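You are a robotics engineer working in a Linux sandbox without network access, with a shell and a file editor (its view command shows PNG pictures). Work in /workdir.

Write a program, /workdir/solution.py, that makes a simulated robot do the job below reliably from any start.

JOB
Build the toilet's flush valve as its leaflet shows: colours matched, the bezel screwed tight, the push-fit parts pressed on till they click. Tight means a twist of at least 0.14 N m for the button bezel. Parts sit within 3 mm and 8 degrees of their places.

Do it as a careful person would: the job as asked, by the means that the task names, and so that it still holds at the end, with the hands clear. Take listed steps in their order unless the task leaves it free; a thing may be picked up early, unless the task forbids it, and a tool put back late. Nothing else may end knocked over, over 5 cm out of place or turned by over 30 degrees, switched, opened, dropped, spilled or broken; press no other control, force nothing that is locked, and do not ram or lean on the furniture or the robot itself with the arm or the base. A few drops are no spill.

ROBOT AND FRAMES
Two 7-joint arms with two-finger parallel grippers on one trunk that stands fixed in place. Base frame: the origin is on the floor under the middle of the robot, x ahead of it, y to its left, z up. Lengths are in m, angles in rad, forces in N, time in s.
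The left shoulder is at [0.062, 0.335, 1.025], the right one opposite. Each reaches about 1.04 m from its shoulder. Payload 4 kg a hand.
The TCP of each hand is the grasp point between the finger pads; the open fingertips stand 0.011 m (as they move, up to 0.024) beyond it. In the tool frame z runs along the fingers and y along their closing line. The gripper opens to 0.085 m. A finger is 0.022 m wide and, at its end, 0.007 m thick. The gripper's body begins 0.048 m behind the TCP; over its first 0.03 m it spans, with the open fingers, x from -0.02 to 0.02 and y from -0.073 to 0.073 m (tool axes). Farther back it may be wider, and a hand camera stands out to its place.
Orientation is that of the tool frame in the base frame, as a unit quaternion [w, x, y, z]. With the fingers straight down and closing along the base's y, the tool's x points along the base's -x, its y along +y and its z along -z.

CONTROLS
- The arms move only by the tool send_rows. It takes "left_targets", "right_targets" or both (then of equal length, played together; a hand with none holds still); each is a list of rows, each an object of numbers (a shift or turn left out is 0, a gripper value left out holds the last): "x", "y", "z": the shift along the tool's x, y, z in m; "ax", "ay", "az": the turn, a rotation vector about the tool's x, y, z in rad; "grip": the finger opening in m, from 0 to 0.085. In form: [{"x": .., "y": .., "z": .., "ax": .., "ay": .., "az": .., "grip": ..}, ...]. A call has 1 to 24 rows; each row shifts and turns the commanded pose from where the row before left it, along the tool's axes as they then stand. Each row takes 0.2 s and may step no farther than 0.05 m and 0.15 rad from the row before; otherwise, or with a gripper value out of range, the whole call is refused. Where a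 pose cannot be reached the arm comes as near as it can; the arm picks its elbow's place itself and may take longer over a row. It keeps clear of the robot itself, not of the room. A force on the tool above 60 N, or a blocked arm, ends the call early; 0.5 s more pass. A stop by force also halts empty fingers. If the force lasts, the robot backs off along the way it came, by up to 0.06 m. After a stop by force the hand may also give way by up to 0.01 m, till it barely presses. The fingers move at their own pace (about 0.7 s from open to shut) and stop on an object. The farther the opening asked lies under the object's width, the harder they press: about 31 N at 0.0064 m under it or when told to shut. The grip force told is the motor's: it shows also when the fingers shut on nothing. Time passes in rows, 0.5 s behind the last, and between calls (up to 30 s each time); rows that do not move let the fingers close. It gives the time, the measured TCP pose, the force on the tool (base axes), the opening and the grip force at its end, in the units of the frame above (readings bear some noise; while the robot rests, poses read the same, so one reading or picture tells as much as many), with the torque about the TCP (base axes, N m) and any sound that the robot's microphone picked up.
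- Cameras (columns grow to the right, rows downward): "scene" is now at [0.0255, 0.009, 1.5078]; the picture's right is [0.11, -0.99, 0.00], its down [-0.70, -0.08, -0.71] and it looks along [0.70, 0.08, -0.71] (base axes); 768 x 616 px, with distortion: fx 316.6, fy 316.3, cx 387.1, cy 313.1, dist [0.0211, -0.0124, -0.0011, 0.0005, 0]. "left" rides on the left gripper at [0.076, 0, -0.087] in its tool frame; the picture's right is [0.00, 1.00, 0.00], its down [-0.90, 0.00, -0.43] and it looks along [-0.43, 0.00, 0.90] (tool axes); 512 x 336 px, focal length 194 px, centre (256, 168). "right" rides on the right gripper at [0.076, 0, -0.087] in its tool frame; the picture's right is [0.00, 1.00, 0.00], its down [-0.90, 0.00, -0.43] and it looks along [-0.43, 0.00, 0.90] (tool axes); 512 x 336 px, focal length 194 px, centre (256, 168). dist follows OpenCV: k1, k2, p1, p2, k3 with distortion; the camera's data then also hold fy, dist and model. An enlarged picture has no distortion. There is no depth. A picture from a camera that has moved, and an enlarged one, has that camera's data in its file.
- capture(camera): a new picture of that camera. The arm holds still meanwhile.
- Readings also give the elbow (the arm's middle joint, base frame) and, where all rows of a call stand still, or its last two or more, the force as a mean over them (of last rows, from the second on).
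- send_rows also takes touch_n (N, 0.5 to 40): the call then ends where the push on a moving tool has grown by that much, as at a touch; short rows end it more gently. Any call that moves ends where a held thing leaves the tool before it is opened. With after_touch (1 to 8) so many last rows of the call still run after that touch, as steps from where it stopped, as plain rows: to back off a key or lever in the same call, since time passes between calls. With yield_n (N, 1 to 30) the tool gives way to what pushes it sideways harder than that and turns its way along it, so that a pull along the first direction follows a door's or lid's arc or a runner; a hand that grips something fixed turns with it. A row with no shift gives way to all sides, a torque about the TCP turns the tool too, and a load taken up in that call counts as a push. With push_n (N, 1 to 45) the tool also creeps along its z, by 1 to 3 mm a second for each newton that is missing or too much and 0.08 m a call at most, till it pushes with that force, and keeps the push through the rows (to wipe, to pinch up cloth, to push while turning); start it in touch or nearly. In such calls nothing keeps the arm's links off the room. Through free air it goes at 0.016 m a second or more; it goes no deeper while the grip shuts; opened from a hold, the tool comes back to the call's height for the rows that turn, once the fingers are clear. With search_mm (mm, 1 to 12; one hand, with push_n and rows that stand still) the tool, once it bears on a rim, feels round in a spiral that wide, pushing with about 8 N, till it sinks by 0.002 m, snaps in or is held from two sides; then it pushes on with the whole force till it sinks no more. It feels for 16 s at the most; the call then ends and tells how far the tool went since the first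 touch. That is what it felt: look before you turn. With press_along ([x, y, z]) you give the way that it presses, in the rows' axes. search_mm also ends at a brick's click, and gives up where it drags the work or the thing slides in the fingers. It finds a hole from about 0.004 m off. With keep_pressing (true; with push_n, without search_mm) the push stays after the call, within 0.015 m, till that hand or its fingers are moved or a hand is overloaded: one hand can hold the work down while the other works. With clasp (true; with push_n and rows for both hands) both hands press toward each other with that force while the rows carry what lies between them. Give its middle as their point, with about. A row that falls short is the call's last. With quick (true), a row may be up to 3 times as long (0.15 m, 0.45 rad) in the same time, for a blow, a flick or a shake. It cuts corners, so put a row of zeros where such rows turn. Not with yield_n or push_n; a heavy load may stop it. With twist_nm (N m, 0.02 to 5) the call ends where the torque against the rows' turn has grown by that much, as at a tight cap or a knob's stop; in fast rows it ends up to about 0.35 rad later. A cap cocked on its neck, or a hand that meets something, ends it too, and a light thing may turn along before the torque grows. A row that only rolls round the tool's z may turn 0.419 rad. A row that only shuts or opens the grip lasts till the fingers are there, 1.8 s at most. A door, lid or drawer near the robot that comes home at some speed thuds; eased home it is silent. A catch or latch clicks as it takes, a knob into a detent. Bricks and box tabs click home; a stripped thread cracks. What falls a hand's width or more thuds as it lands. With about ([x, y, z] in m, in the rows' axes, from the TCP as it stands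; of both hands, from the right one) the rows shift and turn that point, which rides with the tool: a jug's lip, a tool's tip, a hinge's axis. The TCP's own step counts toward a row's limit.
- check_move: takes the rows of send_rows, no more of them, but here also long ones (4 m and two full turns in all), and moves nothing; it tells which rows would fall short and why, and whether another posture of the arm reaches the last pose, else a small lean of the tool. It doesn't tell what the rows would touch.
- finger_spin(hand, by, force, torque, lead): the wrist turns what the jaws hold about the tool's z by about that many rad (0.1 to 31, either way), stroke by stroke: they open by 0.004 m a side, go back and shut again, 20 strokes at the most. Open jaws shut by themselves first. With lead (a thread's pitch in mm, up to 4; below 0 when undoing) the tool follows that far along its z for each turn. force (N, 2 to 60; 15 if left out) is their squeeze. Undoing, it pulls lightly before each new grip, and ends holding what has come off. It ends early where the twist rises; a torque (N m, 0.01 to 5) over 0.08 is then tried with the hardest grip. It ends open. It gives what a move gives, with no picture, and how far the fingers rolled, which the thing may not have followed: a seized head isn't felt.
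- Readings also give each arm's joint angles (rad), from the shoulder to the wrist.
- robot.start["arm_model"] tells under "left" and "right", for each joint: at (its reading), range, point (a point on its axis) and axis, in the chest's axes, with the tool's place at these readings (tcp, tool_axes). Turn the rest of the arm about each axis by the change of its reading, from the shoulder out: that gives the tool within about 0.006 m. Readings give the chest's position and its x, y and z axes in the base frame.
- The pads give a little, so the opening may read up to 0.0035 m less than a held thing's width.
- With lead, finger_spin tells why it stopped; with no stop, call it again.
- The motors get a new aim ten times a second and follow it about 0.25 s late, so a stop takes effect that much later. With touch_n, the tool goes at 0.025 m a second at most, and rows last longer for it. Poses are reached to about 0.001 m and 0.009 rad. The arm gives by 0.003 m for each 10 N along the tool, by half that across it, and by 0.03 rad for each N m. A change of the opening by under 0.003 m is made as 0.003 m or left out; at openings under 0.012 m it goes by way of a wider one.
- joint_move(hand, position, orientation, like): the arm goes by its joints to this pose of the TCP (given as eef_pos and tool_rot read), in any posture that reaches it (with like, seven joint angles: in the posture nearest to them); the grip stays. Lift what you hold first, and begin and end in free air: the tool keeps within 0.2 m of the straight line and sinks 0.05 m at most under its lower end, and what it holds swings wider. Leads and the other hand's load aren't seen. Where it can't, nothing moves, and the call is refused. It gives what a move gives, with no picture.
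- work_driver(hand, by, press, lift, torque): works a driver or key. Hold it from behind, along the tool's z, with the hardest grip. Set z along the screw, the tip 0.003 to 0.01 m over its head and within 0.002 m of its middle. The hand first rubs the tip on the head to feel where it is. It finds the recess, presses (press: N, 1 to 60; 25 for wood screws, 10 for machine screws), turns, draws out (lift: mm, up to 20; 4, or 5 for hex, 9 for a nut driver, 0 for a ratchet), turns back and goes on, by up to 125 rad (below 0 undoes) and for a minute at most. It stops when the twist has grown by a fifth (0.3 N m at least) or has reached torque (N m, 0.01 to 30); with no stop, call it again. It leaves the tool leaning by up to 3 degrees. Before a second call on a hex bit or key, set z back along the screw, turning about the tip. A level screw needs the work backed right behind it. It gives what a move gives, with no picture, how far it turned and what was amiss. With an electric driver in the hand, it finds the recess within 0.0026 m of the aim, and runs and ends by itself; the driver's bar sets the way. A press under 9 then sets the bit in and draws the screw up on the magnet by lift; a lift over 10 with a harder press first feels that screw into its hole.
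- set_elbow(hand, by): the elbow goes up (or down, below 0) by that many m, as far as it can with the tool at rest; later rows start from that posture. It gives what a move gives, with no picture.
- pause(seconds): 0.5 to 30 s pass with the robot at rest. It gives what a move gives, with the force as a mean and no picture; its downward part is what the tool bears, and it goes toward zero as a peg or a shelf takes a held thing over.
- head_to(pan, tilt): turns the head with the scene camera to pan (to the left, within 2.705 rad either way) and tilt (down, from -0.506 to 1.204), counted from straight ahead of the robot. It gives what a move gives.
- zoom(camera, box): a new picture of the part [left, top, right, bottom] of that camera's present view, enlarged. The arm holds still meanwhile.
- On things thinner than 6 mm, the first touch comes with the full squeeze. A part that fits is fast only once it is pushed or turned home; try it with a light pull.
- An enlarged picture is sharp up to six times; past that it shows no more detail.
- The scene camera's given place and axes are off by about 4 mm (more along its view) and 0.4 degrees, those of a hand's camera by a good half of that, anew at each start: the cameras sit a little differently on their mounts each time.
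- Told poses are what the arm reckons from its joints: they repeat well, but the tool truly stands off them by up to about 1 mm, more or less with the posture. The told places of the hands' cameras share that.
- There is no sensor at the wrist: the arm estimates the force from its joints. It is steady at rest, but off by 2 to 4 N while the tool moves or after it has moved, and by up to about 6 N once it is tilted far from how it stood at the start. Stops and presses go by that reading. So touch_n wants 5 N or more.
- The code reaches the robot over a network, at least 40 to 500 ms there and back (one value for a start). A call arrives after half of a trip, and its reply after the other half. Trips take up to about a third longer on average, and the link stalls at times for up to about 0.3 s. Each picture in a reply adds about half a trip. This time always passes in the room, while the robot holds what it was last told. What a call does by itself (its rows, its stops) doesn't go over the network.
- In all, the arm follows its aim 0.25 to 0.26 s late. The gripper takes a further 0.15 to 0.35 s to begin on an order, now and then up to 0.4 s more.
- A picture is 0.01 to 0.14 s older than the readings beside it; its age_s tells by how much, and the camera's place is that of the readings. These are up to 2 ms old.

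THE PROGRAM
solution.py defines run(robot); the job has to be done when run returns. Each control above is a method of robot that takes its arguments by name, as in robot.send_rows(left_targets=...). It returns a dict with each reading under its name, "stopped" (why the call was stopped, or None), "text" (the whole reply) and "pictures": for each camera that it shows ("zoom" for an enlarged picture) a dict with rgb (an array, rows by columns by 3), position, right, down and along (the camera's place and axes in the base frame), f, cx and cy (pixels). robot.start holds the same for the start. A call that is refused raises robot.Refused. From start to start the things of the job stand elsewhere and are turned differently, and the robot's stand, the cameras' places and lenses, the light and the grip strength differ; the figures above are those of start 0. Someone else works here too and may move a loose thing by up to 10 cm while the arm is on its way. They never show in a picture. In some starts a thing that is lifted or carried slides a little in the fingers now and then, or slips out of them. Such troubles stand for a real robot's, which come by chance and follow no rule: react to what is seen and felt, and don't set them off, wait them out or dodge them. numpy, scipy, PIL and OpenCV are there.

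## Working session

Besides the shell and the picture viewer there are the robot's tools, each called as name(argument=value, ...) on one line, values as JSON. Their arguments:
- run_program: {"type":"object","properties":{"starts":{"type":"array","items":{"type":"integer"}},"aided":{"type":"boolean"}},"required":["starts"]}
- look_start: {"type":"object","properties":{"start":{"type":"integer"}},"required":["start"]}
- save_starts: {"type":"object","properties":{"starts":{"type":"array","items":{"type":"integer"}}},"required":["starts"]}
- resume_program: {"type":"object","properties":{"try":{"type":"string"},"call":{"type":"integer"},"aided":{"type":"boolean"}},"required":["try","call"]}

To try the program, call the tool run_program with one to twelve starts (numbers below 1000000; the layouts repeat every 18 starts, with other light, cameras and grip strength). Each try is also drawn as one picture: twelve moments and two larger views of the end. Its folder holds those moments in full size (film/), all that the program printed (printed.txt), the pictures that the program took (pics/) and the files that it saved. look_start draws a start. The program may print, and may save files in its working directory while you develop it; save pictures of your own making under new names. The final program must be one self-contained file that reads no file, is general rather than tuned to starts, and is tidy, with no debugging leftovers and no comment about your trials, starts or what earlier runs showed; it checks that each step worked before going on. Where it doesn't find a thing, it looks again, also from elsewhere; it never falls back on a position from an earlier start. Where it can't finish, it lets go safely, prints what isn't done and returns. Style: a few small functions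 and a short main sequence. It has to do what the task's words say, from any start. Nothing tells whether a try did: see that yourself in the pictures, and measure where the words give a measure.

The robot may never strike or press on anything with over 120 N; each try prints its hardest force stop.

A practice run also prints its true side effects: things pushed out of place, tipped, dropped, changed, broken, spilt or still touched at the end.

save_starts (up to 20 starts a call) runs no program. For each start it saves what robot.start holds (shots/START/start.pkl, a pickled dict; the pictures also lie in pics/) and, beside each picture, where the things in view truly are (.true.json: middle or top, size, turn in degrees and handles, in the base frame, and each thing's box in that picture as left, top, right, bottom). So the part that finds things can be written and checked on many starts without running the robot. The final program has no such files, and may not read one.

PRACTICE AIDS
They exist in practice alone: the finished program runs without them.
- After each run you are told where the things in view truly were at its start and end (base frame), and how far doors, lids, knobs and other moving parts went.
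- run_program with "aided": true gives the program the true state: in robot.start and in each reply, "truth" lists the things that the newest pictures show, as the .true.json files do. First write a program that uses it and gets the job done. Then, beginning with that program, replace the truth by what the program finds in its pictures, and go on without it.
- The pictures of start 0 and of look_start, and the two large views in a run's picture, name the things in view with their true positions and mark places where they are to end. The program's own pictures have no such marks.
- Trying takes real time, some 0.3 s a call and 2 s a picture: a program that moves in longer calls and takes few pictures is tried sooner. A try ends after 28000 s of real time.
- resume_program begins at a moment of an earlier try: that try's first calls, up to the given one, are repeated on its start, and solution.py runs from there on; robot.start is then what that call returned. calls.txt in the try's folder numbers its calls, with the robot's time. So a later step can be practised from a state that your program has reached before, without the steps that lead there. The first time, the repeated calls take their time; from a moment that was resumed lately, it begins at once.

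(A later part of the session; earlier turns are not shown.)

```bash
cd /workdir; cat dev/p/70_steps.py
```

```text
# ------------------------------------------------------------------------------------- looking

def summit(thing):
    """The point on an upright thing's axis that is level with its top."""
    return thing.pose[:3, 3] * [1, 1, 0] + UP * thing.cloud()[:, 2].max()


def hovering(terrain, arm, poses, spot):
    """The poses, raised clear of everything and slanted about that spot where they would be out of reach."""
    poses = [arm.in_reach(pose, spot) for pose in terrain.clear_over(poses, arm.cloud())]
    return terrain.clear_over(np.array(poses), arm.cloud())


def viewpoint(bench, arm, wanted, thing, spot):
    """Of these poses, raised clear, a near one from which the camera sees much of the thing round that spot."""
    poses, seen = hovering(bench.terrain(), arm, wanted, spot), []
    for pose in poses:
        screens = [Thing(hand_blocks(arm.opening), pose), *bench.things(thing)]
        screens += [arm.load.at(pose @ arm.load.pose)] if arm.load else []
        points, _ = thing.edges((pose @ arm.camera)[:3, 3], screens)
        ahead = local(pose @ arm.camera, points)
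        shown = (np.abs(ahead[:, :2]) < ahead[:, 2:] * [1.1, 0.7]).all(1)
        seen.append(np.sum(shown * np.exp(-np.linalg.norm(points - spot, axis=1) / 0.015)))
    far = distance(poses @ arm.camera, frame(spot)) + 0.7 * distance(poses, frame(spot))
    slant = np.linalg.norm((poses - wanted)[:, :3, 2], axis=1)
    costs = far / 0.08 - np.log(np.array(seen) + 0.1) + 2 * arm.strain(poses) ** 4 + 5 * slant
    return poses[np.argmin(costs + bench.whim(len(poses)))]


def look_over(bench, step, plan, gap):
    """Hovers over a loose part and measures where it is."""
    arm, part = plan.arm, bench.loose[step]
    hover = bench.terrain().clear_over(part.pose @ plan.tool, hand_cloud(plan.grasp.width, plan.grasp.width + PLAY))
    bench.travel(arm, arm.in_reach(raised(hover, gap)) if gap else hover)
    arm.grip(plan.grasp.width + PLAY)
    view, about = arm.look(part.cloud(), 14 * MM), frame(part.middle, turn(UP * heading(part.pose[:3, 2])))
    guesses, spans = [part], [7, 7, 0, 0, 0, 10 * (step.part == "head")]
    if tilt(part.pose) > 0.01:
        below, spans = bench.terrain(part), [7, 7, 4, 0, 5, 10]
        guesses += [below.settled(part.moved(np.radians([0, 0, 0, 0, tip, 0]), about)) for tip in (-10, -5, 5, 10)]
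    likely, found = best_fit(guesses, view, spans, bench.things(part), about)
    if likely < (0.28 if len(guesses) > 1 else 0.35):
        bench.missed.append(part)
        raise Trouble("it is not where it was seen")
    bench.loose[step] = found


def line_up(bench, arm, step):
    """Measures the load and what it goes onto in the same pictures. Gives the tool's pose with the part seated."""
    def seated():
        seat = bench.seat(step).pose
        return seat @ best_spin(bench, arm, step, raised(seat, step.slides * MM)) @ np.linalg.inv(arm.load.pose)

    def beside(tool):
        return shifted(tool, np.outer(np.linspace(-0.06, 0.06, 9), unit(np.cross(tool[:3, 1], UP))))

    top = summit(bench.valve())
    bench.travel(arm, hovering(bench.terrain(), arm, arm.vantage(top, 0.28, arm.spin(seated()), 0.4)[None], top)[0])
    arm.see_load(arm.look(arm.held.cloud()))
    bench.see_jig(arm.look(bench.fittings()), [arm.held])
    for _ in range(3):
        onto, mouth = bench.built[step.onto], bench.seat(step).pose[:3, 3] + UP * step.mouth * MM
        bench.travel(arm, viewpoint(bench, arm, beside(raised(seated(), (step.mouth + 10) * MM)), onto, mouth))
        near = onto.cloud()[np.linalg.norm(onto.cloud() - mouth, axis=1) < max(arm.width * 0.7, 0.02)]
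        view = arm.look(np.concatenate([arm.held.cloud(), near]), 6 * MM)
        arm.see_load(view)
        spans = [3, 3, 0, 0, 0, 10 * (step.onto == "head")]
        likely, onto = best_fit([onto], view, spans, [arm.held, *bench.things(onto)])
        if likely < 0.1:
            raise Trouble("its seat does not show")
        bench.note(step.onto, onto)
        if tilt(arm.held.pose) < 0.05:
            break
    return seated()


def inspect(bench, step):
    """Looks at a step's part, from up to three sides. Gives how high over its seat it is."""
    top = summit(bench.built.setdefault(step.name, bench.seat(step)))
    arm = min(bench.arms, key=lambda arm: distance(arm.pose, frame(top)))
    axes = arm.vantage(top, 0.2, np.clip(arm.spin(arm.pose), -1.2, 1.2), 0.4)[:3, :3]
    poses = arm.with_eye_at(top + ring(0.1, 0.15, np.arange(12) * np.pi / 6), axes)
    for doubt in 1, 2, 3:
        bench.travel(arm, viewpoint(bench, arm, poses, bench.built[step.name], top))
        expected = bench.built.pop(step.name)
        with suppress(Trouble):
            bench.see_jig(arm.look(bench.fittings()), [expected])
            return see_seated(bench, arm, step, doubt)
        bench.built[step.name] = expected
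        poses = poses[np.argsort(distance(poses, arm.pose))[3:]]
    del bench.built[step.name]
    raise Trouble("it is not on the jig")


def see_seated(bench, arm, step, doubt):
    seat, gap = bench.seat(step), max(3, step.mouth / 8)
    guesses = [seat.at(raised(seat.pose, rise * MM)) for rise in np.arange(0, step.mouth + 1, gap)]
    view = arm.look(np.concatenate([guesses[0].cloud(), guesses[-1].cloud()]))
    doubt *= 1.6 if step.part == "bezel" else 1  # it may sit cocked
    spans = [1 + doubt / 2, 1 + doubt / 2, gap * 0.7, 3 * doubt, 3 * doubt, 15 * (step.part == "head")]
    likely, part = best_fit(guesses, view, spans, bench.things())
    if likely < 0.42:
        raise Trouble("it does not show on its seat")
    rise = part.middle[2] - seat.middle[2]
    bench.built[step.name] = part.at(frame(seat.pose[:3, 3] + UP * rise * (rise > SEATED),
                                           turn(UP * heading(part.pose[:3, 0]))))
    return rise


def rings_match(head, view):
    """Whether the head's blue ring looks bluer than its green one, as it does even in glare."""
    rings = (carry(head.pose, shape.skin(4 * MM)[0]) for shape in head.shapes[1:])
    blue, green = (view.sample(view.image, points[None])[0].mean(0) for points in rings)
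    return (blue - green) @ [0, -1, 1] > 0.04


def watch_head(bench, arm, doubt):
    """Looks through the bezel at the head: up to twice the doubt clockwise from where it was, then all round."""
    head, screens = bench.built["head"], [bench.built["bezel"]]
    view, best = arm.look(screens[0].cloud(), 6 * MM), (0, head)
    for angle, span in (doubt, np.degrees(doubt) + 8), *((k * np.pi / 6, 18) for k in range(12)):
        seen = locate(head.at(head.pose @ frame(axes=turn(-UP * angle))), [view], [4, 4, 0, 0, 0, span], screens)
        best = max(best, (edge_likeness(seen, [view], screens) * rings_match(seen, view), seen), key=first)
        if best[0] > 0.5:
            break
    if best[0] < 0.35:
        raise Trouble("the head does not show under it")
    bench.note("head", best[1])


# ------------------------------------------------------------------------------------ handling

def take(bench, step):
    """Takes up a step's part. Gives the plan by which it is held."""
    for gap in 0.05, 0:
        plan = bench.plan(step)
        look_over(bench, step, plan, gap)
    arm, part = plan.arm, bench.loose[step]
    goal = part.pose @ plan.tool
    arm.go(raised(goal, arm.pose[2, 3] - goal[2, 3] - 3 * MM))
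    if arm.lower(goal) > 2.5 * MM:
        raise Trouble("something is in the fingers' way")
    arm.close_on(bench.loose.pop(step), plan.grasp.width)
    arm.go(raised(arm.pose, 0.035), step=0.01)
    return plan


def best_spin(bench, arm, step, pose):
    """The turn about its axis with which the load is best put at that pose."""
    hold = np.linalg.inv(arm.load.pose)
    costs = efforts([arm], [Grasp(hold, arm.width, 0)], pose, bench.terrain(), 0.04)[0, 0]
    costs += 0.3 * Rotation.from_matrix((np.linalg.inv(arm.pose) @ pose @ SPINS @ hold)[:, :3, :3]).magnitude()
    spin = 0 if step.part == "head" else costs.argmin()
    if not np.isfinite(costs[spin]):
        raise Trouble("it sits badly in the fingers")
    return SPINS[spin]


def slide_on(bench, arm, step, seated):
    """Lowers the load into or over the mouth, trying round it as well. Tells whether it entered."""
    dip = bench.terrain().depths(seated[None], hand_cloud(arm.width, arm.width + PLAY))[0, 2]
    end = -2 * MM if step.click else min(max(dip + 2 * MM, MM), step.slides * MM)
    bench.travel(arm, raised(seated, (step.mouth + 10) * MM))
    for miss in np.zeros(3), *ring(1.2 * MM, 0, np.arange(6) * np.pi / 3):
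        for rise in 7, 4.5, 2:
            arm.go(raised(shifted(seated, miss), (step.mouth + rise) * MM))
        arm.lower(raised(shifted(seated, miss), end), 10 if step.click else 6)
        arm.check_grip()
        depth = seated[2, 3] + step.mouth * MM - arm.pose[2, 3]
        if depth > step.enters * MM:
            return True
        arm.go(raised(arm.pose, 6 * MM))
        if depth < -3.5 * MM:
            break
    return False


def withdraw(bench, arm):
    """Raises the hand straight up, till it is over what it held."""
    arm.go(bench.terrain().clear_over(raised(arm.pose, 0.02), arm.cloud()), step=0.015)


def press_in_grip(bench, arm, step):
    """Presses a push fit till it clicks or slides through the fingers. Tells whether to let go."""
    if step.click and bench.link.clicks < 1:
        arm.press(step.click, 3 * MM + np.ptp(arm.held.cloud()[:, 2]) / 6)
    if step.wobbly and bench.link.clicks < 1:
        withdraw(bench, arm)
        return False
    return True


def put(bench, arm, step):
    """Puts the load on its seat."""
    if not any(slide_on(bench, arm, step, line_up(bench, arm, step)) and press_in_grip(bench, arm, step)
               for _ in range(3)):
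        raise Trouble("it does not go on")
    arm.let_go()
    bench.built[step.name] = bench.seat(step)
    withdraw(bench, arm)


def set_down(bench, arm, step, pose):
    """Leaves the load in a tray, at that pose."""
    goal = pose @ np.linalg.inv(arm.load.pose)
    bench.travel(arm, bench.terrain().clear_over(raised(goal, 0.02), arm.cloud()))
    arm.lower(goal)
    bench.loose[step] = arm.load.at(pose)
    arm.let_go()
    withdraw(bench, arm)


def press_on_top(bench, step):
    """Presses a part home with the fingertips on its top."""
    part = bench.built[step.name]
    tip, top = fingertip(step.fingers * MM), local(part.pose, part.cloud(2 * MM))[:, 2].max()
    options = [Grasp(frame(UP * (top + 5 * MM) - aim(0, lean) @ [-11 * MM * np.sign(lean), 0, tip], aim(0, lean)),
                     step.fingers * MM, 2 * abs(lean)) for lean in np.arange(-9, 10) / 10]
    costs = efforts(bench.arms, options, part.pose, bench.terrain(part), 0.02)
    arm, grasp, spin = np.unravel_index(costs.argmin(), costs.shape)
    arm, goal = bench.arms[arm], part.pose @ SPINS[spin] @ options[grasp].tool
    bench.travel(arm, bench.terrain().clear_over(raised(goal, 0.02), arm.cloud()))
    arm.grip(step.fingers * MM)
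    arm.go(raised(goal, 8 * MM))
    arm.lower(raised(goal, -10 * MM))
    arm.press(step.click or 12, (step.mouth + 5) * MM)
    withdraw(bench, arm)


def screw_grasp(bench, seat):
    """An arm, and its tool's pose relative to the bezel's seat, from which it can turn by a quarter."""
    options = grasps("bezel")
    costs = efforts(bench.arms, options, seat, bench.terrain(bench.built["bezel"]), 0.04)
    costs = np.max([np.roll(costs, shift, -1) for shift in range(10)], 0)
    costs += [[3 * np.arccos(-grasp.tool[2, 2])] for grasp in options]
    if not np.isfinite(costs.min()):
        raise Trouble("it cannot be turned within reach")
    arm, grasp, spin = np.unravel_index(costs.argmin(), costs.shape)
    return bench.arms[arm], SPINS[spin] @ options[grasp].tool, options[grasp].width


def stroke(bench, arm, hold, free):
    """Turns the gripped bezel by up to a quarter turn. Gives the angle, and whether the bezel is tight.

    The wrist cannot feel so small a twist. But a head that is clicked in gives way only at well over
    the twist that is asked, so the bezel is tight once the head goes along with it. Past the angle
    that is sure to be free, the hand turns only as far at a time as the head may go.
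    """
    done = 0
    while done < np.pi / 2 - 0.07 and bench.link.clicks >= 0:
        before = bench.head_offset()
        room = (before + HEAD_LIMIT) % (2 * np.pi) - 0.047
        by = min(np.pi / 2 - done, max(free - done, room, 0.07))
        if not arm.follow(arc(hold, 0, by)):
            raise Trouble(f"the hand was stopped: {arm.reply['stopped']}")
        done += by
        watch_head(bench, arm, by / 2 * (done > free + 0.01))
        if -HEAD_LIMIT < bench.head_offset() < 0 and wrap(before - bench.head_offset()) > 0.4 * by:
            return done, bench.link.clicks >= 0
    return done, False


def arc(hold, begin, end):
    """The tool's poses as it turns clockwise about the z axis."""
    return frame(axes=turn(np.outer(np.linspace(begin, end, int(abs(end - begin) / 0.1) + 2), -UP))) @ hold


def clasp_bezel(arm, hold, width):
    """Grips the bezel and bears down a little, so that the jig stands fast."""
    arm.go(hold)
    arm.grip(width - 8 * MM)
    if abs(arm.opening - width) > 4.5 * MM:
        raise Trouble("the fingers do not hold it")
    arm.follow(np.array([hold, raised(hold, -3 * MM)]))


def screw(bench, step, free):
    """Screws the bezel on, stroke by stroke, till it is tight and the head stands at its heading."""
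    def over_seat():
        return frame(bench.seat(step).pose[:3, 3] + 3 * MM * UP)

    arm, hold, width = screw_grasp(bench, over_seat())
    bench.travel(arm, raised(over_seat() @ hold, 0.035))
    arm.grip(width + 2 * PLAY)
    arm.lower(over_seat() @ hold)
    watch_head(bench, arm, 0)
    offsets, done = [bench.head_offset()], 0
    while not (bench.tight and abs(offsets[-1]) < HEAD_LIMIT):
        if len(offsets) > 24:
            raise Trouble("it does not get tight")
        arm.go(*over_seat() @ arc(hold, done, 0)[1:])
        clasp_bezel(arm, over_seat() @ hold, width)
        done, bench.tight = stroke(bench, arm, hold, free)
        arm.grip(width + 2 * PLAY)
        offsets.append(bench.head_offset())
        free -= done
        if bench.link.clicks < 0:
            raise Trouble("the head has come loose")
    withdraw(bench, arm)
    if np.ptp(np.unwrap(offsets)) > 0.35:
        raise Trouble("the head went far round, and the jig may have turned along")


def tighten(bench, step, fresh):
    """Tightens the bezel on a head that is clicked in. Only a freshly placed one is sure of its free turns."""
    if bench.link.clicks < 0:
        inspect(bench, step)
        press_on_top(bench, next(each for each in STEPS if each.name == step.onto))
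        bench.link.clicks = 0
    free = (min(inspect(bench, step), THREAD) - 1.2 * MM) / PITCH * 2 * np.pi
    screw(bench, step, free if fresh else 0)


# ------------------------------------------------------------------------------------- the job

def fetch(bench, step):
    """Brings a step's part onto its seat, by way of a stopover where no one grip will do."""
    for _ in range(3):
        for arm in bench.arms:
            bench.park(arm)
        plan = take(bench, step)
        if plan.stopover is None:
            return put(bench, plan.arm, step)
        set_down(bench, plan.arm, step, plan.stopover @ best_spin(bench, plan.arm, step, plan.stopover))
    raise Trouble("no grip brings it to its seat")


def do(bench, step):
    """Carries out a step and checks it."""
    fresh = step.name not in bench.built
    if fresh:
        fetch(bench, step)
    if step.part == "bezel":
        tighten(bench, step, fresh)
    rise = inspect(bench, step)
    if step.part != "bezel" and (rise > SEATED or bench.link.clicks < bool(step.click)):
        press_on_top(bench, step)
        rise = inspect(bench, step)
    if rise > SEATED:
        raise Trouble("it is not down on its seat")


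def clear_away(bench, step):
    """Leaves in a tray whatever is still held, and brings the hands to rest."""
    for arm in sorted((arm for arm in bench.arms if not arm.at_rest), key=lambda arm: arm.pose[2, 3]):
        if not arm.load:
            arm.grip(arm.opening + PLAY)
        with suppress(Trouble):
            withdraw(bench, arm)
        if arm.load:
            put_back(bench, arm, step)
        bench.park(arm)


def put_back(bench, arm, step):
    """Sets the load down wherever that is easiest: standing or lying if the grip allows, else as it is held."""
    terrain, hold = bench.terrain(), Grasp(np.linalg.inv(arm.load.pose), arm.width, 0)
    askew = resting(arm.load.shapes, arm.held.pose[:3, :3], 0).pose
    options = [(pose, 0) for pose in bench.stopovers(step.part, arm.held, terrain)]
    options += [(shifted(askew, spot), 8) for tray in bench.trays for spot in terrain.roomy_spots(tray)]
    costs = np.array([efforts([arm], [hold], pose, terrain, 0.04)[0, 0] + extra for pose, extra in options])
    option, spin = np.unravel_index((costs + bench.whim(*costs.shape)).argmin(), costs.shape)
    set_down(bench, arm, step, options[option][0] @ SPINS[spin])


def look_again(bench, step):
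    """After a mishap: finds the jig and every loose part anew, and sees whether the step's part is on the jig."""
    clear_away(bench, step)
    views = bench.sweep()
    bench.built.pop(step.name, None)
    bench.find_jig_again(views)
    with suppress(Trouble):
        inspect(bench, step)
    bench.take_stock(views)


def persist(bench, name, action, recovery=None):
    """Tries an action till it has worked, a few times at most. Tells whether it did."""
    for bench.mishaps in range(8):
        try:
            if bench.mishaps and recovery:
                recovery()
            action()
            return True
        except Exception as trouble:
            print(f"{name}: {trouble}")
    return False


def let_go_here(arm):
    """The last resort: sets the load down on whatever lies under it."""
    above = arm.pose
    arm.move(raised(above, -0.3), step=3 * MM, touch_n=6)
    arm.let_go()
    arm.move(above)


def run(robot):
    bench, step = Bench(robot), STEPS[0]
    going = persist(bench, "looking round", bench.get_acquainted)
    while going and bench.todo:
        step, bench.link.clicks = bench.todo[0], 0
        going = persist(bench, step.name, partial(do, bench, step), partial(look_again, bench, step))
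        if going:
            bench.todo.pop(0)
    persist(bench, "clearing away", partial(clear_away, bench, step))
    for arm in bench.arms:
        if arm.load:
            let_go_here(arm)
    print(f"Not done: {', '.join(step.name for step in bench.todo)}." if bench.todo else "The valve is built.")
```

```bash
cd /workdir; cat dev/p/40_arm.py dev/p/15_tables.py; cat dev/debug.py; cat dev/upto_bezel.py
```

```text
# ------------------------------------------------------------------------------------- the arm

class Link:
    """Calls the robot and listens: clicks counts the parts heard to go home, less those heard to come off."""

    def __init__(self, robot):
        self.robot, self.clicks = robot, 0

    def __call__(self, control, **arguments):
        try:
            reply = getattr(self.robot, control)(**arguments)
        except self.robot.Refused as refusal:
            raise Trouble(f"the robot refused a call: {refusal}") from refusal
        for sound in re.findall("snap|click|pop", " ".join(re.findall("heard:.*", reply["text"]))):
            self.clicks += -1 if sound == "pop" else 1
        return reply


class Arm:
    """One arm with its gripper and camera."""
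    UPPER, LOWER, WRIST = 0.4208, 0.3143, 0.3095
    POSTURE = [-0.25, -0.4, 0.2, 1.88, -0.15, 1.2, 0.48]  # at rest, with the elbow up

    def __init__(self, link, side):
        self.link, self.side, self.sign = link, side, 1 if side == "left" else -1
        self.shoulder = np.array([0.062, 0.335 * self.sign, 1.025])
        self.reply, self.mount = link("pause", seconds=0.5), np.eye(4)
        self.load, self.width = None, 0.0  # the held part in the tool's frame, and its width
        whole = View(link("capture", camera=side)["pictures"][side], self.mount, None)
        self.camera, self.lens, self.size = np.linalg.inv(self.pose) @ whole.told, whole.lens, whole.size
        self.rest = self.with_eye_at([0.36, 0.42 * self.sign, 1.28], aim(0, 0.5))

    def read(self, name):
        return np.array(self.reply[f"{self.side}_{name}"])

    @property
    def pose(self):
        return frame(self.read("eef_pos"), Rotation.from_quat(np.roll(self.read("tool_rot"), -1)).as_matrix())

    @property
    def opening(self):
        return float(np.clip(self.read("width"), 0, 0.085))

    @property
    def at_rest(self):
        return distance(self.pose, self.rest) < 0.02

    @property
    def held(self):
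        return self.load.at(self.pose @ self.load.pose)

    def cloud(self):
        """Points on the hand and its load, in the tool's frame."""
        load = [self.load.cloud(3 * MM)] if self.load else []
        return np.concatenate([hand_cloud(self.opening, self.opening), *load], dtype=np.float32)

    def wrist(self, poses):
        return poses[..., :3, 3] - self.WRIST * poses[..., :3, 2] - self.shoulder

    def strain(self, poses):
        """How near each pose is to the arm's limits: 0 in comfort, over 1 out of reach."""
        shape, poses = poses.shape[:-2], poses.reshape(-1, 4, 4)
        wrist = self.wrist(poses)
        far = np.linalg.norm(wrist, axis=-1)
        fold = np.clip((far ** 2 + self.LOWER ** 2 - self.UPPER ** 2) / (2 * far * self.LOWER), -1, 1)
        slope = np.arccos(wrist[:, 2] / far) + np.arccos(fold)
        tool = turn(np.outer(slope, [0, -1, 0])) @ turn(np.outer(-heading(wrist), UP)) @ poses[:, :3, :3]
        swing, bend = heading(tool[:, :, 2]), np.arccos(tool[:, 2, 2].clip(-1, 1))
        twist = wrap(heading(poses[:, :3, 1] @ turn(-UP * np.pi / 2)) - heading(wrist))
        roll = np.maximum(abs(heading(tool[:, 2] * [1, -1, 0])), abs(twist))
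        return np.max([(far - 0.64) / 0.06, (0.38 - far) / 0.06, (bend - 1.7) / 0.25, (0.6 - bend) / 0.3,
                       (abs(swing) - 1.2) / 0.8, (roll - 2.1) / 0.7, 0 * far], 0).reshape(shape)

    def in_reach(self, pose, about=None):
        """The pose, slanted outward or inward about a point (else the TCP) as far as it takes to reach it."""
        about, slants = pose[:3, 3] if about is None else about, np.arange(-12, 25) / 20
        axes = turn(np.outer(slants, unit(np.cross(about - self.shoulder, UP))))
        poses = frame(about - axes @ about, axes) @ pose
        return poses[np.argmin(abs(slants) + 3 * np.maximum(self.strain(poses), 0.7))]

    def way(self, goals, step):
        """Poses in short steps from the present one through the goals, the wrist unwinding on the way."""
        poses = [self.pose, *goals]
        stops = np.array([[*pose[:3, 3], *aim_angles(pose[:3, :3])] for pose in poses])
        unwound = heading(self.wrist(np.array(poses)))
        unwound[0] -= self.sign * self.read("joint angles")[6]
        stops[:, 3] = unwound + wrap(stops[:, 3] - unwound)
        way = [stops[0]]
        for here, there in zip(stops, stops[1:]):
            count = max(np.linalg.norm((there - here)[:3]) / step, np.abs(there - here)[3:].sum() / 0.14)
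            way.extend(np.linspace(here, there, int(count) + 2)[1:])
        return np.array([frame(stop[:3], aim(*stop[3:])) for stop in way])

    def send(self, rows, **options):
        """Plays rows, as far as the arm can reach. Tells whether nothing stopped it."""
        for start in range(0, len(rows), 24):
            self.reply = self.link("send_rows", **{f"{self.side}_targets": rows[start:start + 24]}, **options)
            if self.reply["stopped"] or "out of reach" in self.reply["text"]:
                break
        return not self.reply["stopped"]

    def follow(self, poses, **options):
        steps = np.linalg.inv(poses[:-1]) @ poses[1:]
        steps = np.hstack([steps[:, :3, 3], Rotation.from_matrix(steps[:, :3, :3]).as_rotvec()])
        return self.send([dict(zip(("x", "y", "z", "ax", "ay", "az"), step)) for step in steps.tolist()], **options)

    def move(self, *goals, step=0.04, **options):
        return self.follow(self.way(goals, step), **options)

    def go(self, *goals, step=0.04):
        arrived = self.move(*goals, step=min(step, 0.025) if self.load else step)
        self.check_grip()
        if not arrived or distance(self.pose, goals[-1]) > 12 * MM:
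            raise Trouble(f"the {self.side} arm did not get there: {self.reply['stopped'] or 'out of reach'}")

    def lower(self, goal, force=6.0):
        """Sinks gently to the goal or to a touch; gives how far over the goal it ends."""
        self.move(raised(goal, min(12 * MM, self.pose[2, 3] - goal[2, 3])), goal, step=3 * MM, touch_n=force)
        return self.pose[2, 3] - goal[2, 3]

    def press(self, force, depth):
        """Pushes straight down, giving way sideways, till a click, that force or that depth. Then eases off."""
        start = aimed = self.pose
        calm, clicks = self.read("ft_force") * [1, 1, 0], self.link.clicks
        for _ in range(16):
            push = self.read("ft_force") - calm
            if self.link.clicks > clicks or push[2] > force - 2 or self.pose[2, 3] < start[2, 3] - depth:
                break
            before, aimed = aimed, shifted(aimed, (push * [0.3, 0.3, 0] - 3 * UP) * MM)
            if not self.follow(np.array([before, aimed])):
                return
        self.follow(np.linspace(aimed, frame(self.pose[:3, 3], start[:3, :3]), 4))

    def unwind(self):
        """At rest: brings the elbow back up, since it drifts sideways as the arm works."""
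        if np.abs(self.read("joint angles") - self.POSTURE).max() > 0.25:
            with suppress(Trouble):
                self.reply = self.link("joint_move", hand=self.side, position=self.read("eef_pos").tolist(),
                                       orientation=self.read("tool_rot").tolist(), like=self.POSTURE)

    def grip(self, opening):
        self.send([{"grip": float(np.clip(opening, 0, 0.085))}])

    def close_on(self, part, width):
        self.grip(width - 8 * MM)
        self.load, self.width = part.at(np.linalg.inv(self.pose) @ part.pose), width
        self.check_grip()

    def check_grip(self):
        if self.load and not -4.5 * MM < self.opening - self.width < 3 * MM:
            self.load = None
            raise Trouble("the fingers do not hold it")

    def let_go(self):
        self.grip(self.width + PLAY)
        self.load = None

    def with_eye_at(self, eye, axes):
        return frame(eye - axes @ self.camera[:3, 3], axes)

    def spin(self, pose):
        """How far the hand is turned from facing outward, at that pose."""
        return wrap(aim_angles(pose[:3, :3])[0] - heading(pose[:3, 3] - self.shoulder))

    def vantage(self, target, far, spin, slant):
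        """A comfortable pose that shows target; the hand is spun, and slants outward about as much as asked."""
        out = heading(target - self.shoulder)
        axes = aim(out, slant) @ turn(-UP * spin)
        return self.in_reach(self.with_eye_at(target - far * axes @ [-0.17, 0, 0.985], axes), target)

    def zoom(self, middle, height):
        self.reply = self.link("pause", seconds=0.5)
        half = self.size / 2 * np.clip(height / self.size[1], 1 / 6, 1)
        middle = np.clip(middle, half, self.size - half)
        picture = self.link("zoom", camera=self.side, box=[*map(float, middle - half), *map(float, middle + half)])
        return View(picture["pictures"]["zoom"], self.mount, Thing(hand_blocks(self.opening), self.pose))

    def look(self, points, margin=10 * MM):
        """An enlarged picture of these points."""
        points = local(self.pose @ self.camera, points) @ self.lens.T
        depths = np.maximum(points[:, 2:], 0.05)
        pixels, margin = points[:, :2] / depths, margin * self.lens[0, 0] / depths
        low, high = np.clip([(pixels - margin).min(0), (pixels + margin).max(0)], 0, self.size)
        return self.zoom((low + high) / 2, max((high - low) / self.size) * self.size[1])

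    def see_load(self, view):
        """Measures how the load sits between the pads: it may have slid or swung."""
        axis, across = self.held.pose[:3, 2], self.pose[:3, 1]
        about = frame(self.pose[:3, 3], np.transpose([unit(np.cross(across, axis)), across, axis]))
        about = shifted(about, self.pose[:3, 2] * (fingertip(self.opening) - 9 * MM))
        slides = [(0, z) for z in (0, 3, 6, -3, -6, -9, -12)] + [(x, z) for x in (-7, -3, 3, 7) for z in (0, -4)]
        guesses = [self.held.moved(np.array([x, 0, z, 0, 0, 0]) * MM, about) for x, z in slides]
        pads = Thing(hand_blocks(self.opening - 2 * MM)[0:14:7], self.pose)
        likely, held = best_fit(guesses, view, [2, 2, 1.5, 1, 12, 8 * (len(self.load.shapes) > 2)], [pads], about, 0.7)
        if likely < 0.15:
            raise Trouble("it does not show between the fingers")
        self.load = held.at(np.linalg.inv(self.pose) @ held.pose)

    def overview(self):
        """A wide picture of what lies beyond the fingers."""
        return self.zoom(self.size * [0.5, 0], 0.59 * self.size[1])


def dot(colour, inner, outer, at):
    return Turned(colour, [inner, 0, outer, 0, outer, 0.01, inner, 0.01], at)


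def tray(colour, *pegs):
    """A tray with pegs, each as (x, y, radius, top)."""
    return [Block(colour, (-96, -126, 0), (96, 126, 4)),
            *(Rim(None, (x, -130, 0), (x + 3.5, 130, 13.5)) for x in (-100, 96.5)),
            *(Rim(None, (-100, y, 0), (100, y + 3.5, 13.5)) for y in (-130, 126.5)),
            *(Turned(None, [0, 4, r, 4, r, top, 0, top], (x, y, 0)) for x, y, r, top in pegs)]


def guide_rod(colour, y):
    return Turned(colour, [0, 30, 2.8, 30, 2.85, 88, 2.3, 88, 2.2, 96.7, 0, 97], (-70, y, 0))


def push_rod(colour):
    return [Turned(colour, [0, 0, 2, 0, 2.8, 0.8, 2.8, 28, 6, 28, 6, 38.8, 4.8, 40, 0, 40])]


def button(colour, r, mark):
    return [Turned(None, [0, 12, 6.3, 12, 6.3, 0, r, 0, r, 19, r - 1, 20, 0, 20]), dot(colour, 0, mark, (0, 0, 20))]


def float_body(colour, h):
    return [Turned(colour, [3.8, 1.2, 5, 0, 16, 0, 18, 2, 18, h - 2, 16, h, 5, h, 3.8, h - 1.2])]


JIG = [Turned("white", [0, 14, 40.3, 14, 40.3, 21.4, 36, 23, 36.1, 30.2, 25, 30.2, 25, 36.4, 22.8, 36.5, 23.1, 30,
                        5.1, 30, 5.1, 78.5, 3, 80, 0, 80]),
       Turned("white", [7.7, 14, 18, 14, 18, 29.7, 11, 30.2, 11, 45.4, 7.7, 46], (80, 0, 0)),
       guide_rod("blue", 28), guide_rod("green", -28),
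       Block("white", (-88, -46, 14), (-52, 46, 30)), Block("white", (-52, -12, 14), (64, 12, 26)),
       Block("tan", (-115, -70, 0), (115, 70, 14))]
TRAYS = [tray("blue", (50, -85, 10.5, 24), (-50, -85, 12, 13)),
         tray("grey", (60, 90, 7.5, 22), (55, -30, 6.5, 28), (55, -90, 6.5, 28))]
SHAPES = {
    "washer": [Turned("red", [5.7, 1, 6.5, 0, 21.5, 0, 21.6, 4.4, 20.8, 5, 6.4, 5, 5.6, 4])],
    "piston": [Turned("grey", [5.7, 0, 21, 0, 21, 3, 12.05, 3, 12.05, 81, 11, 82, 5.6, 82])],
    "cage": [Turned("white", [25.3, 1.5, 26.5, 0, 29.1, 0, 29.1, 100, 26.5, 100, 25.5, 98.5])],
    "head": [Turned("black", [0, 0, 24.4, 0, 25, 1, 25, 8, 28.5, 8, 28.5, 20, 24.5, 20, 24.5, 33, 23.5, 34, 0, 34]),
             dot("blue", 4.5, 8.55, (-10.7, 0, 34)), dot("green", 4.5, 8.55, (13.3, 0, 34))],
    "bezel": [Turned(None, [25, 0, 29.05, 0, 29.05, 16.8, 27.55, 18, 25.35, 18, 24.8, 17.4])],
    "blue rod": push_rod("blue"), "green rod": push_rod("green"),
    "large button": button("blue", 12.5, 5.6), "small button": button("green", 9, 4.1),
    "blue float": float_body("blue", 44), "green float": float_body("green", 30),
    "stop": [Turned("orange", [0, 9, 2.6, 9, 2.6, 0.2, 7.85, 0.2, 7.85, 12.8, 0, 12.8])],
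    "tube": [Turned("white", [11.3, 1.2, 12.4, 0, 14.6, 0, 14.6, 95, 12.4, 95, 11.3, 93.8])],
    "funnel": [Turned("yellow", [8, 0, 11, 0, 11, 10, 15, 10, 21, 25, 21, 36, 18.4, 36, 18.4, 25, 8, 13])],
}
CAGE_WINDOWS = [Turned(None, [28.6, -0.3, 29.1, 0, 28.6, 0.3], (0, 0, edge)) for edge in (12, 37.5)]
GRIPS = {  # bands to hold a part by, the best first: bottom, top, width
    "washer": [(0, 5, 42)], "piston": [(30, 82, 23.4)], "cage": [(40, 100, 57)], "head": [(8, 20, 57)],
    "bezel": [(0, 18, 57)], "blue rod": [(28, 39, 12), (12, 28, 5.6)], "green rod": [(28, 39, 12), (12, 28, 5.6)],
    "large button": [(0, 19, 25)], "small button": [(0, 19, 18)], "blue float": [(2, 42, 36)],
    "green float": [(2, 28, 36)], "stop": [(0, 12, 16)], "tube": [(0, 95, 28)], "funnel": [(25, 36, 42)],
}
EITHER_WAY_UP = {"washer", "blue float", "green float", "tube"}


@dataclass(frozen=True)
class Step:
    """A step of the leaflet (mm, N). The part meets what it goes onto at mouth over its seat."""
    part: str
    onto: str
    seat: tuple
    mouth: float
    enters: float = 2.5   # once it has sunk this far past the mouth, it is on its way
    slides: float = 0     # from this far over its seat it slides home by itself
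    click: int = 0        # the most that a push fit is pressed with
    fingers: float = 0    # how far apart the fingers press on its top
    wobbly: bool = False  # it does not stand on its seat till it has clicked

    @property
    def name(self):
        return self.part if self.part != "stop" else f"stop of the {'blue' if self.seat[1] > 0 else 'green'} float"


STEPS = [Step("washer", "jig", (0, 0, 30), 50, slides=20, fingers=24),
         Step("piston", "jig", (0, 0, 35), 45, slides=10, fingers=10),
         Step("cage", "jig", (0, 0, 30), 6.5, click=40, fingers=46),
         Step("head", "cage", (0, 0, 92), 8, click=38),
         Step("bezel", "head", (0, 0, 20), 14, enters=5.5),
         Step("blue rod", "head", (-10.7, 0, 6), 28, slides=20),
         Step("green rod", "head", (13.3, 0, 6), 28, slides=20),
         Step("large button", "blue rod", (0, 0, 28), 12, click=22, wobbly=True),
         Step("small button", "green rod", (0, 0, 28), 12, click=22, wobbly=True),
         Step("blue float", "jig", (-70, 28, 30), 67, slides=50, fingers=18),
         Step("green float", "jig", (-70, -28, 30), 67, slides=50, fingers=18),
         Step("stop", "jig", (-70, 28, 88), 9, click=22, wobbly=True),
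         Step("stop", "jig", (-70, -28, 88), 9, click=22, wobbly=True),
         Step("tube", "jig", (80, 0, 30), 16, click=34, fingers=20),
         Step("funnel", "tube", (0, 0, 85), 10, click=34, fingers=33)]
SEATED = 2.5 * MM               # how far over its seat a part may seem to be
PITCH, THREAD = 2 * MM, 6 * MM  # of the bezel
HEAD_LEAD = np.radians(5.5)     # the head goes on this far anticlockwise; the tight bezel takes it back
HEAD_LIMIT = np.radians(7)      # how far the head may end off its heading


import pickle, time, sys, traceback
LOG = []; TAG = ['']; TRUTH = {}; B = [None]; OUT = open('log.txt', 'w')
NAMES={'washer':'seal washer','piston':'lift piston','cage':'valve cage','head':'valve head','bezel':'button bezel','blue rod':'blue push rod','green rod':'green push rod','large button':'large flush button','small button':'small flush button','blue float':'blue float','green float':'green float','stop':'float stop','tube':'overflow tube','funnel':'overflow funnel'}
np.set_printoptions(suppress=True, linewidth=200)
def say(*a): print(*a, file=OUT, flush=True)
def caller(depth=2):
    f = sys._getframe(depth); names = []
    while f and len(names) < 4:
        if f.f_code.co_name not in ('send', '_send', 'follow', '_follow', 'move', 'go', '<genexpr>', '<listcomp>', '<lambda>', 'w', 'zoom', 'look', '__call__'): names.append(f.f_code.co_name)
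        f = f.f_back
    return names
_View = View.__init__
def _init(self, picture, mount, hand):
    _View(self, picture, mount, hand)
    if hand is None: return
    f = sys._getframe(1); arm = f.f_locals['self']
    self.index = len(LOG); self.truth = f.f_locals['picture'].get('truth')
    d = dict(picture, tool=hand.pose, hand=arm.side, width=arm.opening, kind=caller(), truth=self.truth, mount=mount.copy(), tag=TAG[0], time=arm.reply['time_s'], fits=[])
    d['rgb'] = cv2.imencode('.jpg', picture['rgb'], [1, 97])[1] if len(LOG) >= 28 else picture['rgb']
    LOG.append(d)
View.__init__ = _init
def extra(r):
    return re.sub(r'stopped in row (\d+).*?as was asked.*?got', r'TOUCH row \1', extra0(r))
def extra0(r):
    return ' | '.join(l for l in r['text'].split('\n') if l and 'joints allow' not in l and not any(l.startswith(a) for a in ('left_', 'right_', 'chest', 'head pan', 'time_s')))
def kind(thing): return next((k for k, v in SHAPES.items() if v is thing.shapes), 'jig' if thing.shapes[0] is JIG[0] else '?')
def versus(thing, truth):
    k = kind(thing); ts = [t for t in truth or [] if t['name'] == NAMES.get(k, 'flush valve outlet')]
    if not ts: return ''
    if k == 'jig': thing = Thing(JIG, thing.pose)
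    h = local(thing.pose, thing.cloud(MM))[:, 2].max(); c = carry(thing.pose, [0, 0, h / 2]); t = min(ts, key=lambda t: np.linalg.norm(c - t['centre']))
    return f"err{((c - t['centre']) * 1e3).round(1)} tilt {np.degrees(tilt(thing.pose)):.1f}/{t['tilt']}" + (f" yaw {np.degrees(heading(thing.pose[:3, 0])):.1f}/{t['yaw']}" if k in ('head', 'jig') else '')
_locate = locate
def locate(guess, views, spans, screens=(), about=None):
    r = _locate(guess, views, spans, screens, about)
    if caller()[0] not in ('find', 'best_fit'): note(guess, r, views, screens, likeness(r, views, screens))
    return r
def note(guess, r, views, screens, l):
    v = views[-1]; LOG[v.index]['fits'].append((kind(r), guess.pose, r.pose, [(kind(s), s.pose) for s in screens]))
    if 'watch_head' not in caller()[:2] or l < 0.45: say(f"    pic{v.index} {caller()[1]} {kind(r)} like {l:.2f} moved {((r.middle - guess.middle) * 1e3).round(1)} {versus(r, v.truth)}")
_send = Arm.send
def send(self, rows, **k):
    ok = _send(self, rows, **k); N[0] += 1; c = caller(); t = extra(self.reply)
    if TRACE: TRACE[0].append((self.read('ft_force'), self.pose[2, 3], ''.join(re.findall('heard: ([a-z, ]*)', t)).upper())); return ok
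    if k or not ok or 'heard' in t or c[:2] == ['grip', 'close_on']:
        say(f"    [{CALLS[0]}] t{self.reply['time_s']:.0f} {'<'.join(c[:2])} {k if k and 'press_along' not in k else ''} z{(self.pose[2, 3] - (B[0].floor or 0)) * 1e3:.1f} w{self.opening * 1e3:.1f} f{self.read('ft_force').round(1)} tq{self.read('wrist_torque')[2]:.2f} {t[:260]}")
    return ok
Arm.send = send; N = [0]; CALLS = [0]
_follow = Arm.follow
def follow(self, poses, **k):
    ok = _follow(self, poses, **k); e = (self.pose - poses[-1])[:3, 3] * 1e3
    if ok and 400 > np.linalg.norm(e) > 5 and not k and caller()[0] not in ('screw', 'stroke', 'press'): say('    SHORT', caller()[:2], self.side, e.round(1), self.strain(poses).max().round(2), self.read('joint angles'), extra(self.reply)[:300])
    return ok
Arm.follow = follow
_plan = Bench.plan
def plan(self, step):
    p = _plan(self, step); say(f"  plan {p.cost:.1f} {p.arm.side} aim{aim_angles((self.loose[step].pose @ p.tool)[:3, :3]).round(2)} flaw {p.grasp.flaw:.1f} w{p.grasp.width} {'RELAY' if p.stopover is not None else ''}"); return p
Bench.plan = plan
_slide = slide_on
def slide_on(bench, arm, step, seated):
    say(f"  slide_on seated z{(seated[2, 3] - bench.floor) * 1e3:.1f} aim{aim_angles(seated[:3, :3]).round(2)} mouth {step.mouth}"); r = _slide(bench, arm, step, seated)
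    say(f"  in: {r} off {((arm.pose - seated)[:3, 3] * 1e3).round(1)}"); return r
_inspect = inspect
def inspect(bench, step):
    r = _inspect(bench, step); say(f"  rise {r * 1e3:.1f}"); return r
_watch = watch_head
def watch_head(bench, arm, doubt):
    turned, free = sys._getframe(1).f_locals.get('by', 0), doubt == 0; _watch(bench, arm, doubt); T = {t['name']: t['yaw'] for t in LOG[-1]['truth'] or []}
    say(f"    turn {np.degrees(turned):.0f} {'free' if free else ''} offset {np.degrees(bench.head_offset()):.1f} true {[T.get(n) for n in ('button bezel', 'valve head', 'flush valve outlet')]} f{arm.read('ft_force').round(0)}")
_best = best_fit
def best_fit(guesses, view, spans, screens=(), about=None, trust=0.85):
    l, r = _best(guesses, view, spans, screens, about, trust); note(guesses[0], r, [view], screens, l); return l, r
_ti = Trouble.__init__
def _tinit(self, *a): _ti(self, *a); say('  TROUBLE', CALLS[0], caller()[:3], *a)
Trouble.__init__ = _tinit
_stock = Bench.take_stock
def stock(b, views):
    _stock(b, views); truth = [t for v in views for t in v.truth or []]; bad = []
    for s in b.todo:
        if s.name in b.built: continue
        v = versus(b.loose[s], truth) if s in b.loose else 'MISSING'
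        if v == 'MISSING' or v and np.abs(np.array(v[4:v.index(']')].split(), float)).max() > 4 or tilt(b.loose[s].pose) > .1: bad.append(f'{s.name} {v}')
    say('  stock', versus(b.built['jig'], truth), bad); dump(b)
Bench.take_stock = stock
_do = do
def do(bench, step):
    TAG[0] = step.name; B[0] = bench; say(f"== {step.name} call {CALLS[0]} cpu {time.process_time():.0f}"); dump(bench); _do(bench, step)
def dump(b):
    STATES[CALLS[0]] = dict(todo=[STEPS.index(s) for s in b.todo], built={k: (kind(t), t.pose) for k, t in b.built.items()}, loose={STEPS.index(s): t.pose for s, t in b.loose.items()},
        trays=[t.pose for t in b.trays], floor=b.floor, mounts=[a.mount.copy() for a in b.arms])
    STATES['unknown'] = np.uint8(np.minimum(b.unknown * 4, 255))
STATES = {}
_Bench = Bench.__init__
def _binit(self, robot): B[0] = self; self.floor = None; _Bench(self, robot)
Bench.__init__ = _binit
class Counting:
    def __init__(self, robot): self.r = robot
    def __getattr__(self, n):
        a = getattr(self.r, n)
        if n in ('start', 'Refused'): return a
        def w(**k):
            CALLS[0] += 1; r = a(**k)
            if n != 'send_rows' and 'heard' in r['text']: say('    ', n, re.findall('heard:.*', r['text']))
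            return r
        return w
RESUME = {}
import builtins
def print(*a, **k):
    e = sys.exc_info()[1]
    if e is not None and not isinstance(e, Trouble) and 'file' not in k: traceback.print_exc(file=OUT)
    builtins.print(*a, **k)
_unwind = Arm.unwind
def unwind(self):
    q = self.read('joint angles'); _unwind(self)
    if np.abs(q - self.POSTURE).max() > 0.8 or np.abs(self.read('joint angles') - self.POSTURE).max() > 0.25: say('    unwind', self.side, q.round(1), self.read('joint angles').round(1), self.pose[:3, 3].round(3))
Arm.unwind = unwind
_acq = Bench.get_acquainted
def acq(b):
    t = b.link.robot.start['time_s']
    if t < 1: return _acq(b)
    c, s, u = RESUME[min(RESUME, key=lambda k: abs(k - t))]; CALLS[0] += c; A = np.array
    b.todo = [STEPS[i] for i in s['todo']]; b.floor = s['floor']
    b.built = {k: Thing(JIG if n == 'jig' else SHAPES[n], A(p)) for k, (n, p) in s['built'].items()}
    b.loose = {STEPS[i]: Thing(SHAPES[STEPS[i].part], A(p)) for i, p in s['loose'].items()}
    b.trays = [Thing(t, A(p)) for t, p in zip(TRAYS, s['trays'])]
    b.unknown = np.frombuffer(u, np.uint8).reshape(Terrain.SHAPE).astype(np.float32) / 4
    for a, m in zip(b.arms, s['mounts']): a.mount[:] = m
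Bench.get_acquainted = acq
_run = run
def _alarm(*a): raise RuntimeError('watchdog')
def run(robot):
    import signal, resource
    resource.setrlimit(resource.RLIMIT_DATA, (1100 << 20, 1100 << 20))
    try: signal.signal(signal.SIGALRM, _alarm); signal.alarm(3600)
    except ValueError: pass
    try: _run(Counting(robot))
    except Exception: traceback.print_exc(file=OUT); print(traceback.format_exc()[-120:])
    OUT.flush(); pickle.dump(LOG, open('pics.pkl', 'wb')); pickle.dump(STATES, open('states.pkl', 'wb')); print('MB', resource.getrusage(0).ru_maxrss >> 10, 'cpu', round(time.process_time()), 'pics', len(LOG), 'last', TAG[0])

_press = Arm.press
def press(self, force, depth):
    TRACE[:] = [[]]; p0 = self.pose; c = caller()[0]; _press(self, force, depth); t = TRACE.pop()
    say(f"    [{CALLS[0]}] PRESS {c} " + ' '.join(f"{f[2]:.0f}({f[0]:.0f},{f[1]:.0f})z{(z - p0[2, 3]) * 1e3:.1f}{s}" for f, z, s in t))
Arm.press = press; TRACE = []
STEPS_ALL = STEPS
_binit0 = Bench.__init__
def _binit1(self, robot): _binit0(self, robot); self.todo = self.todo[:5]
Bench.__init__ = _binit1
```

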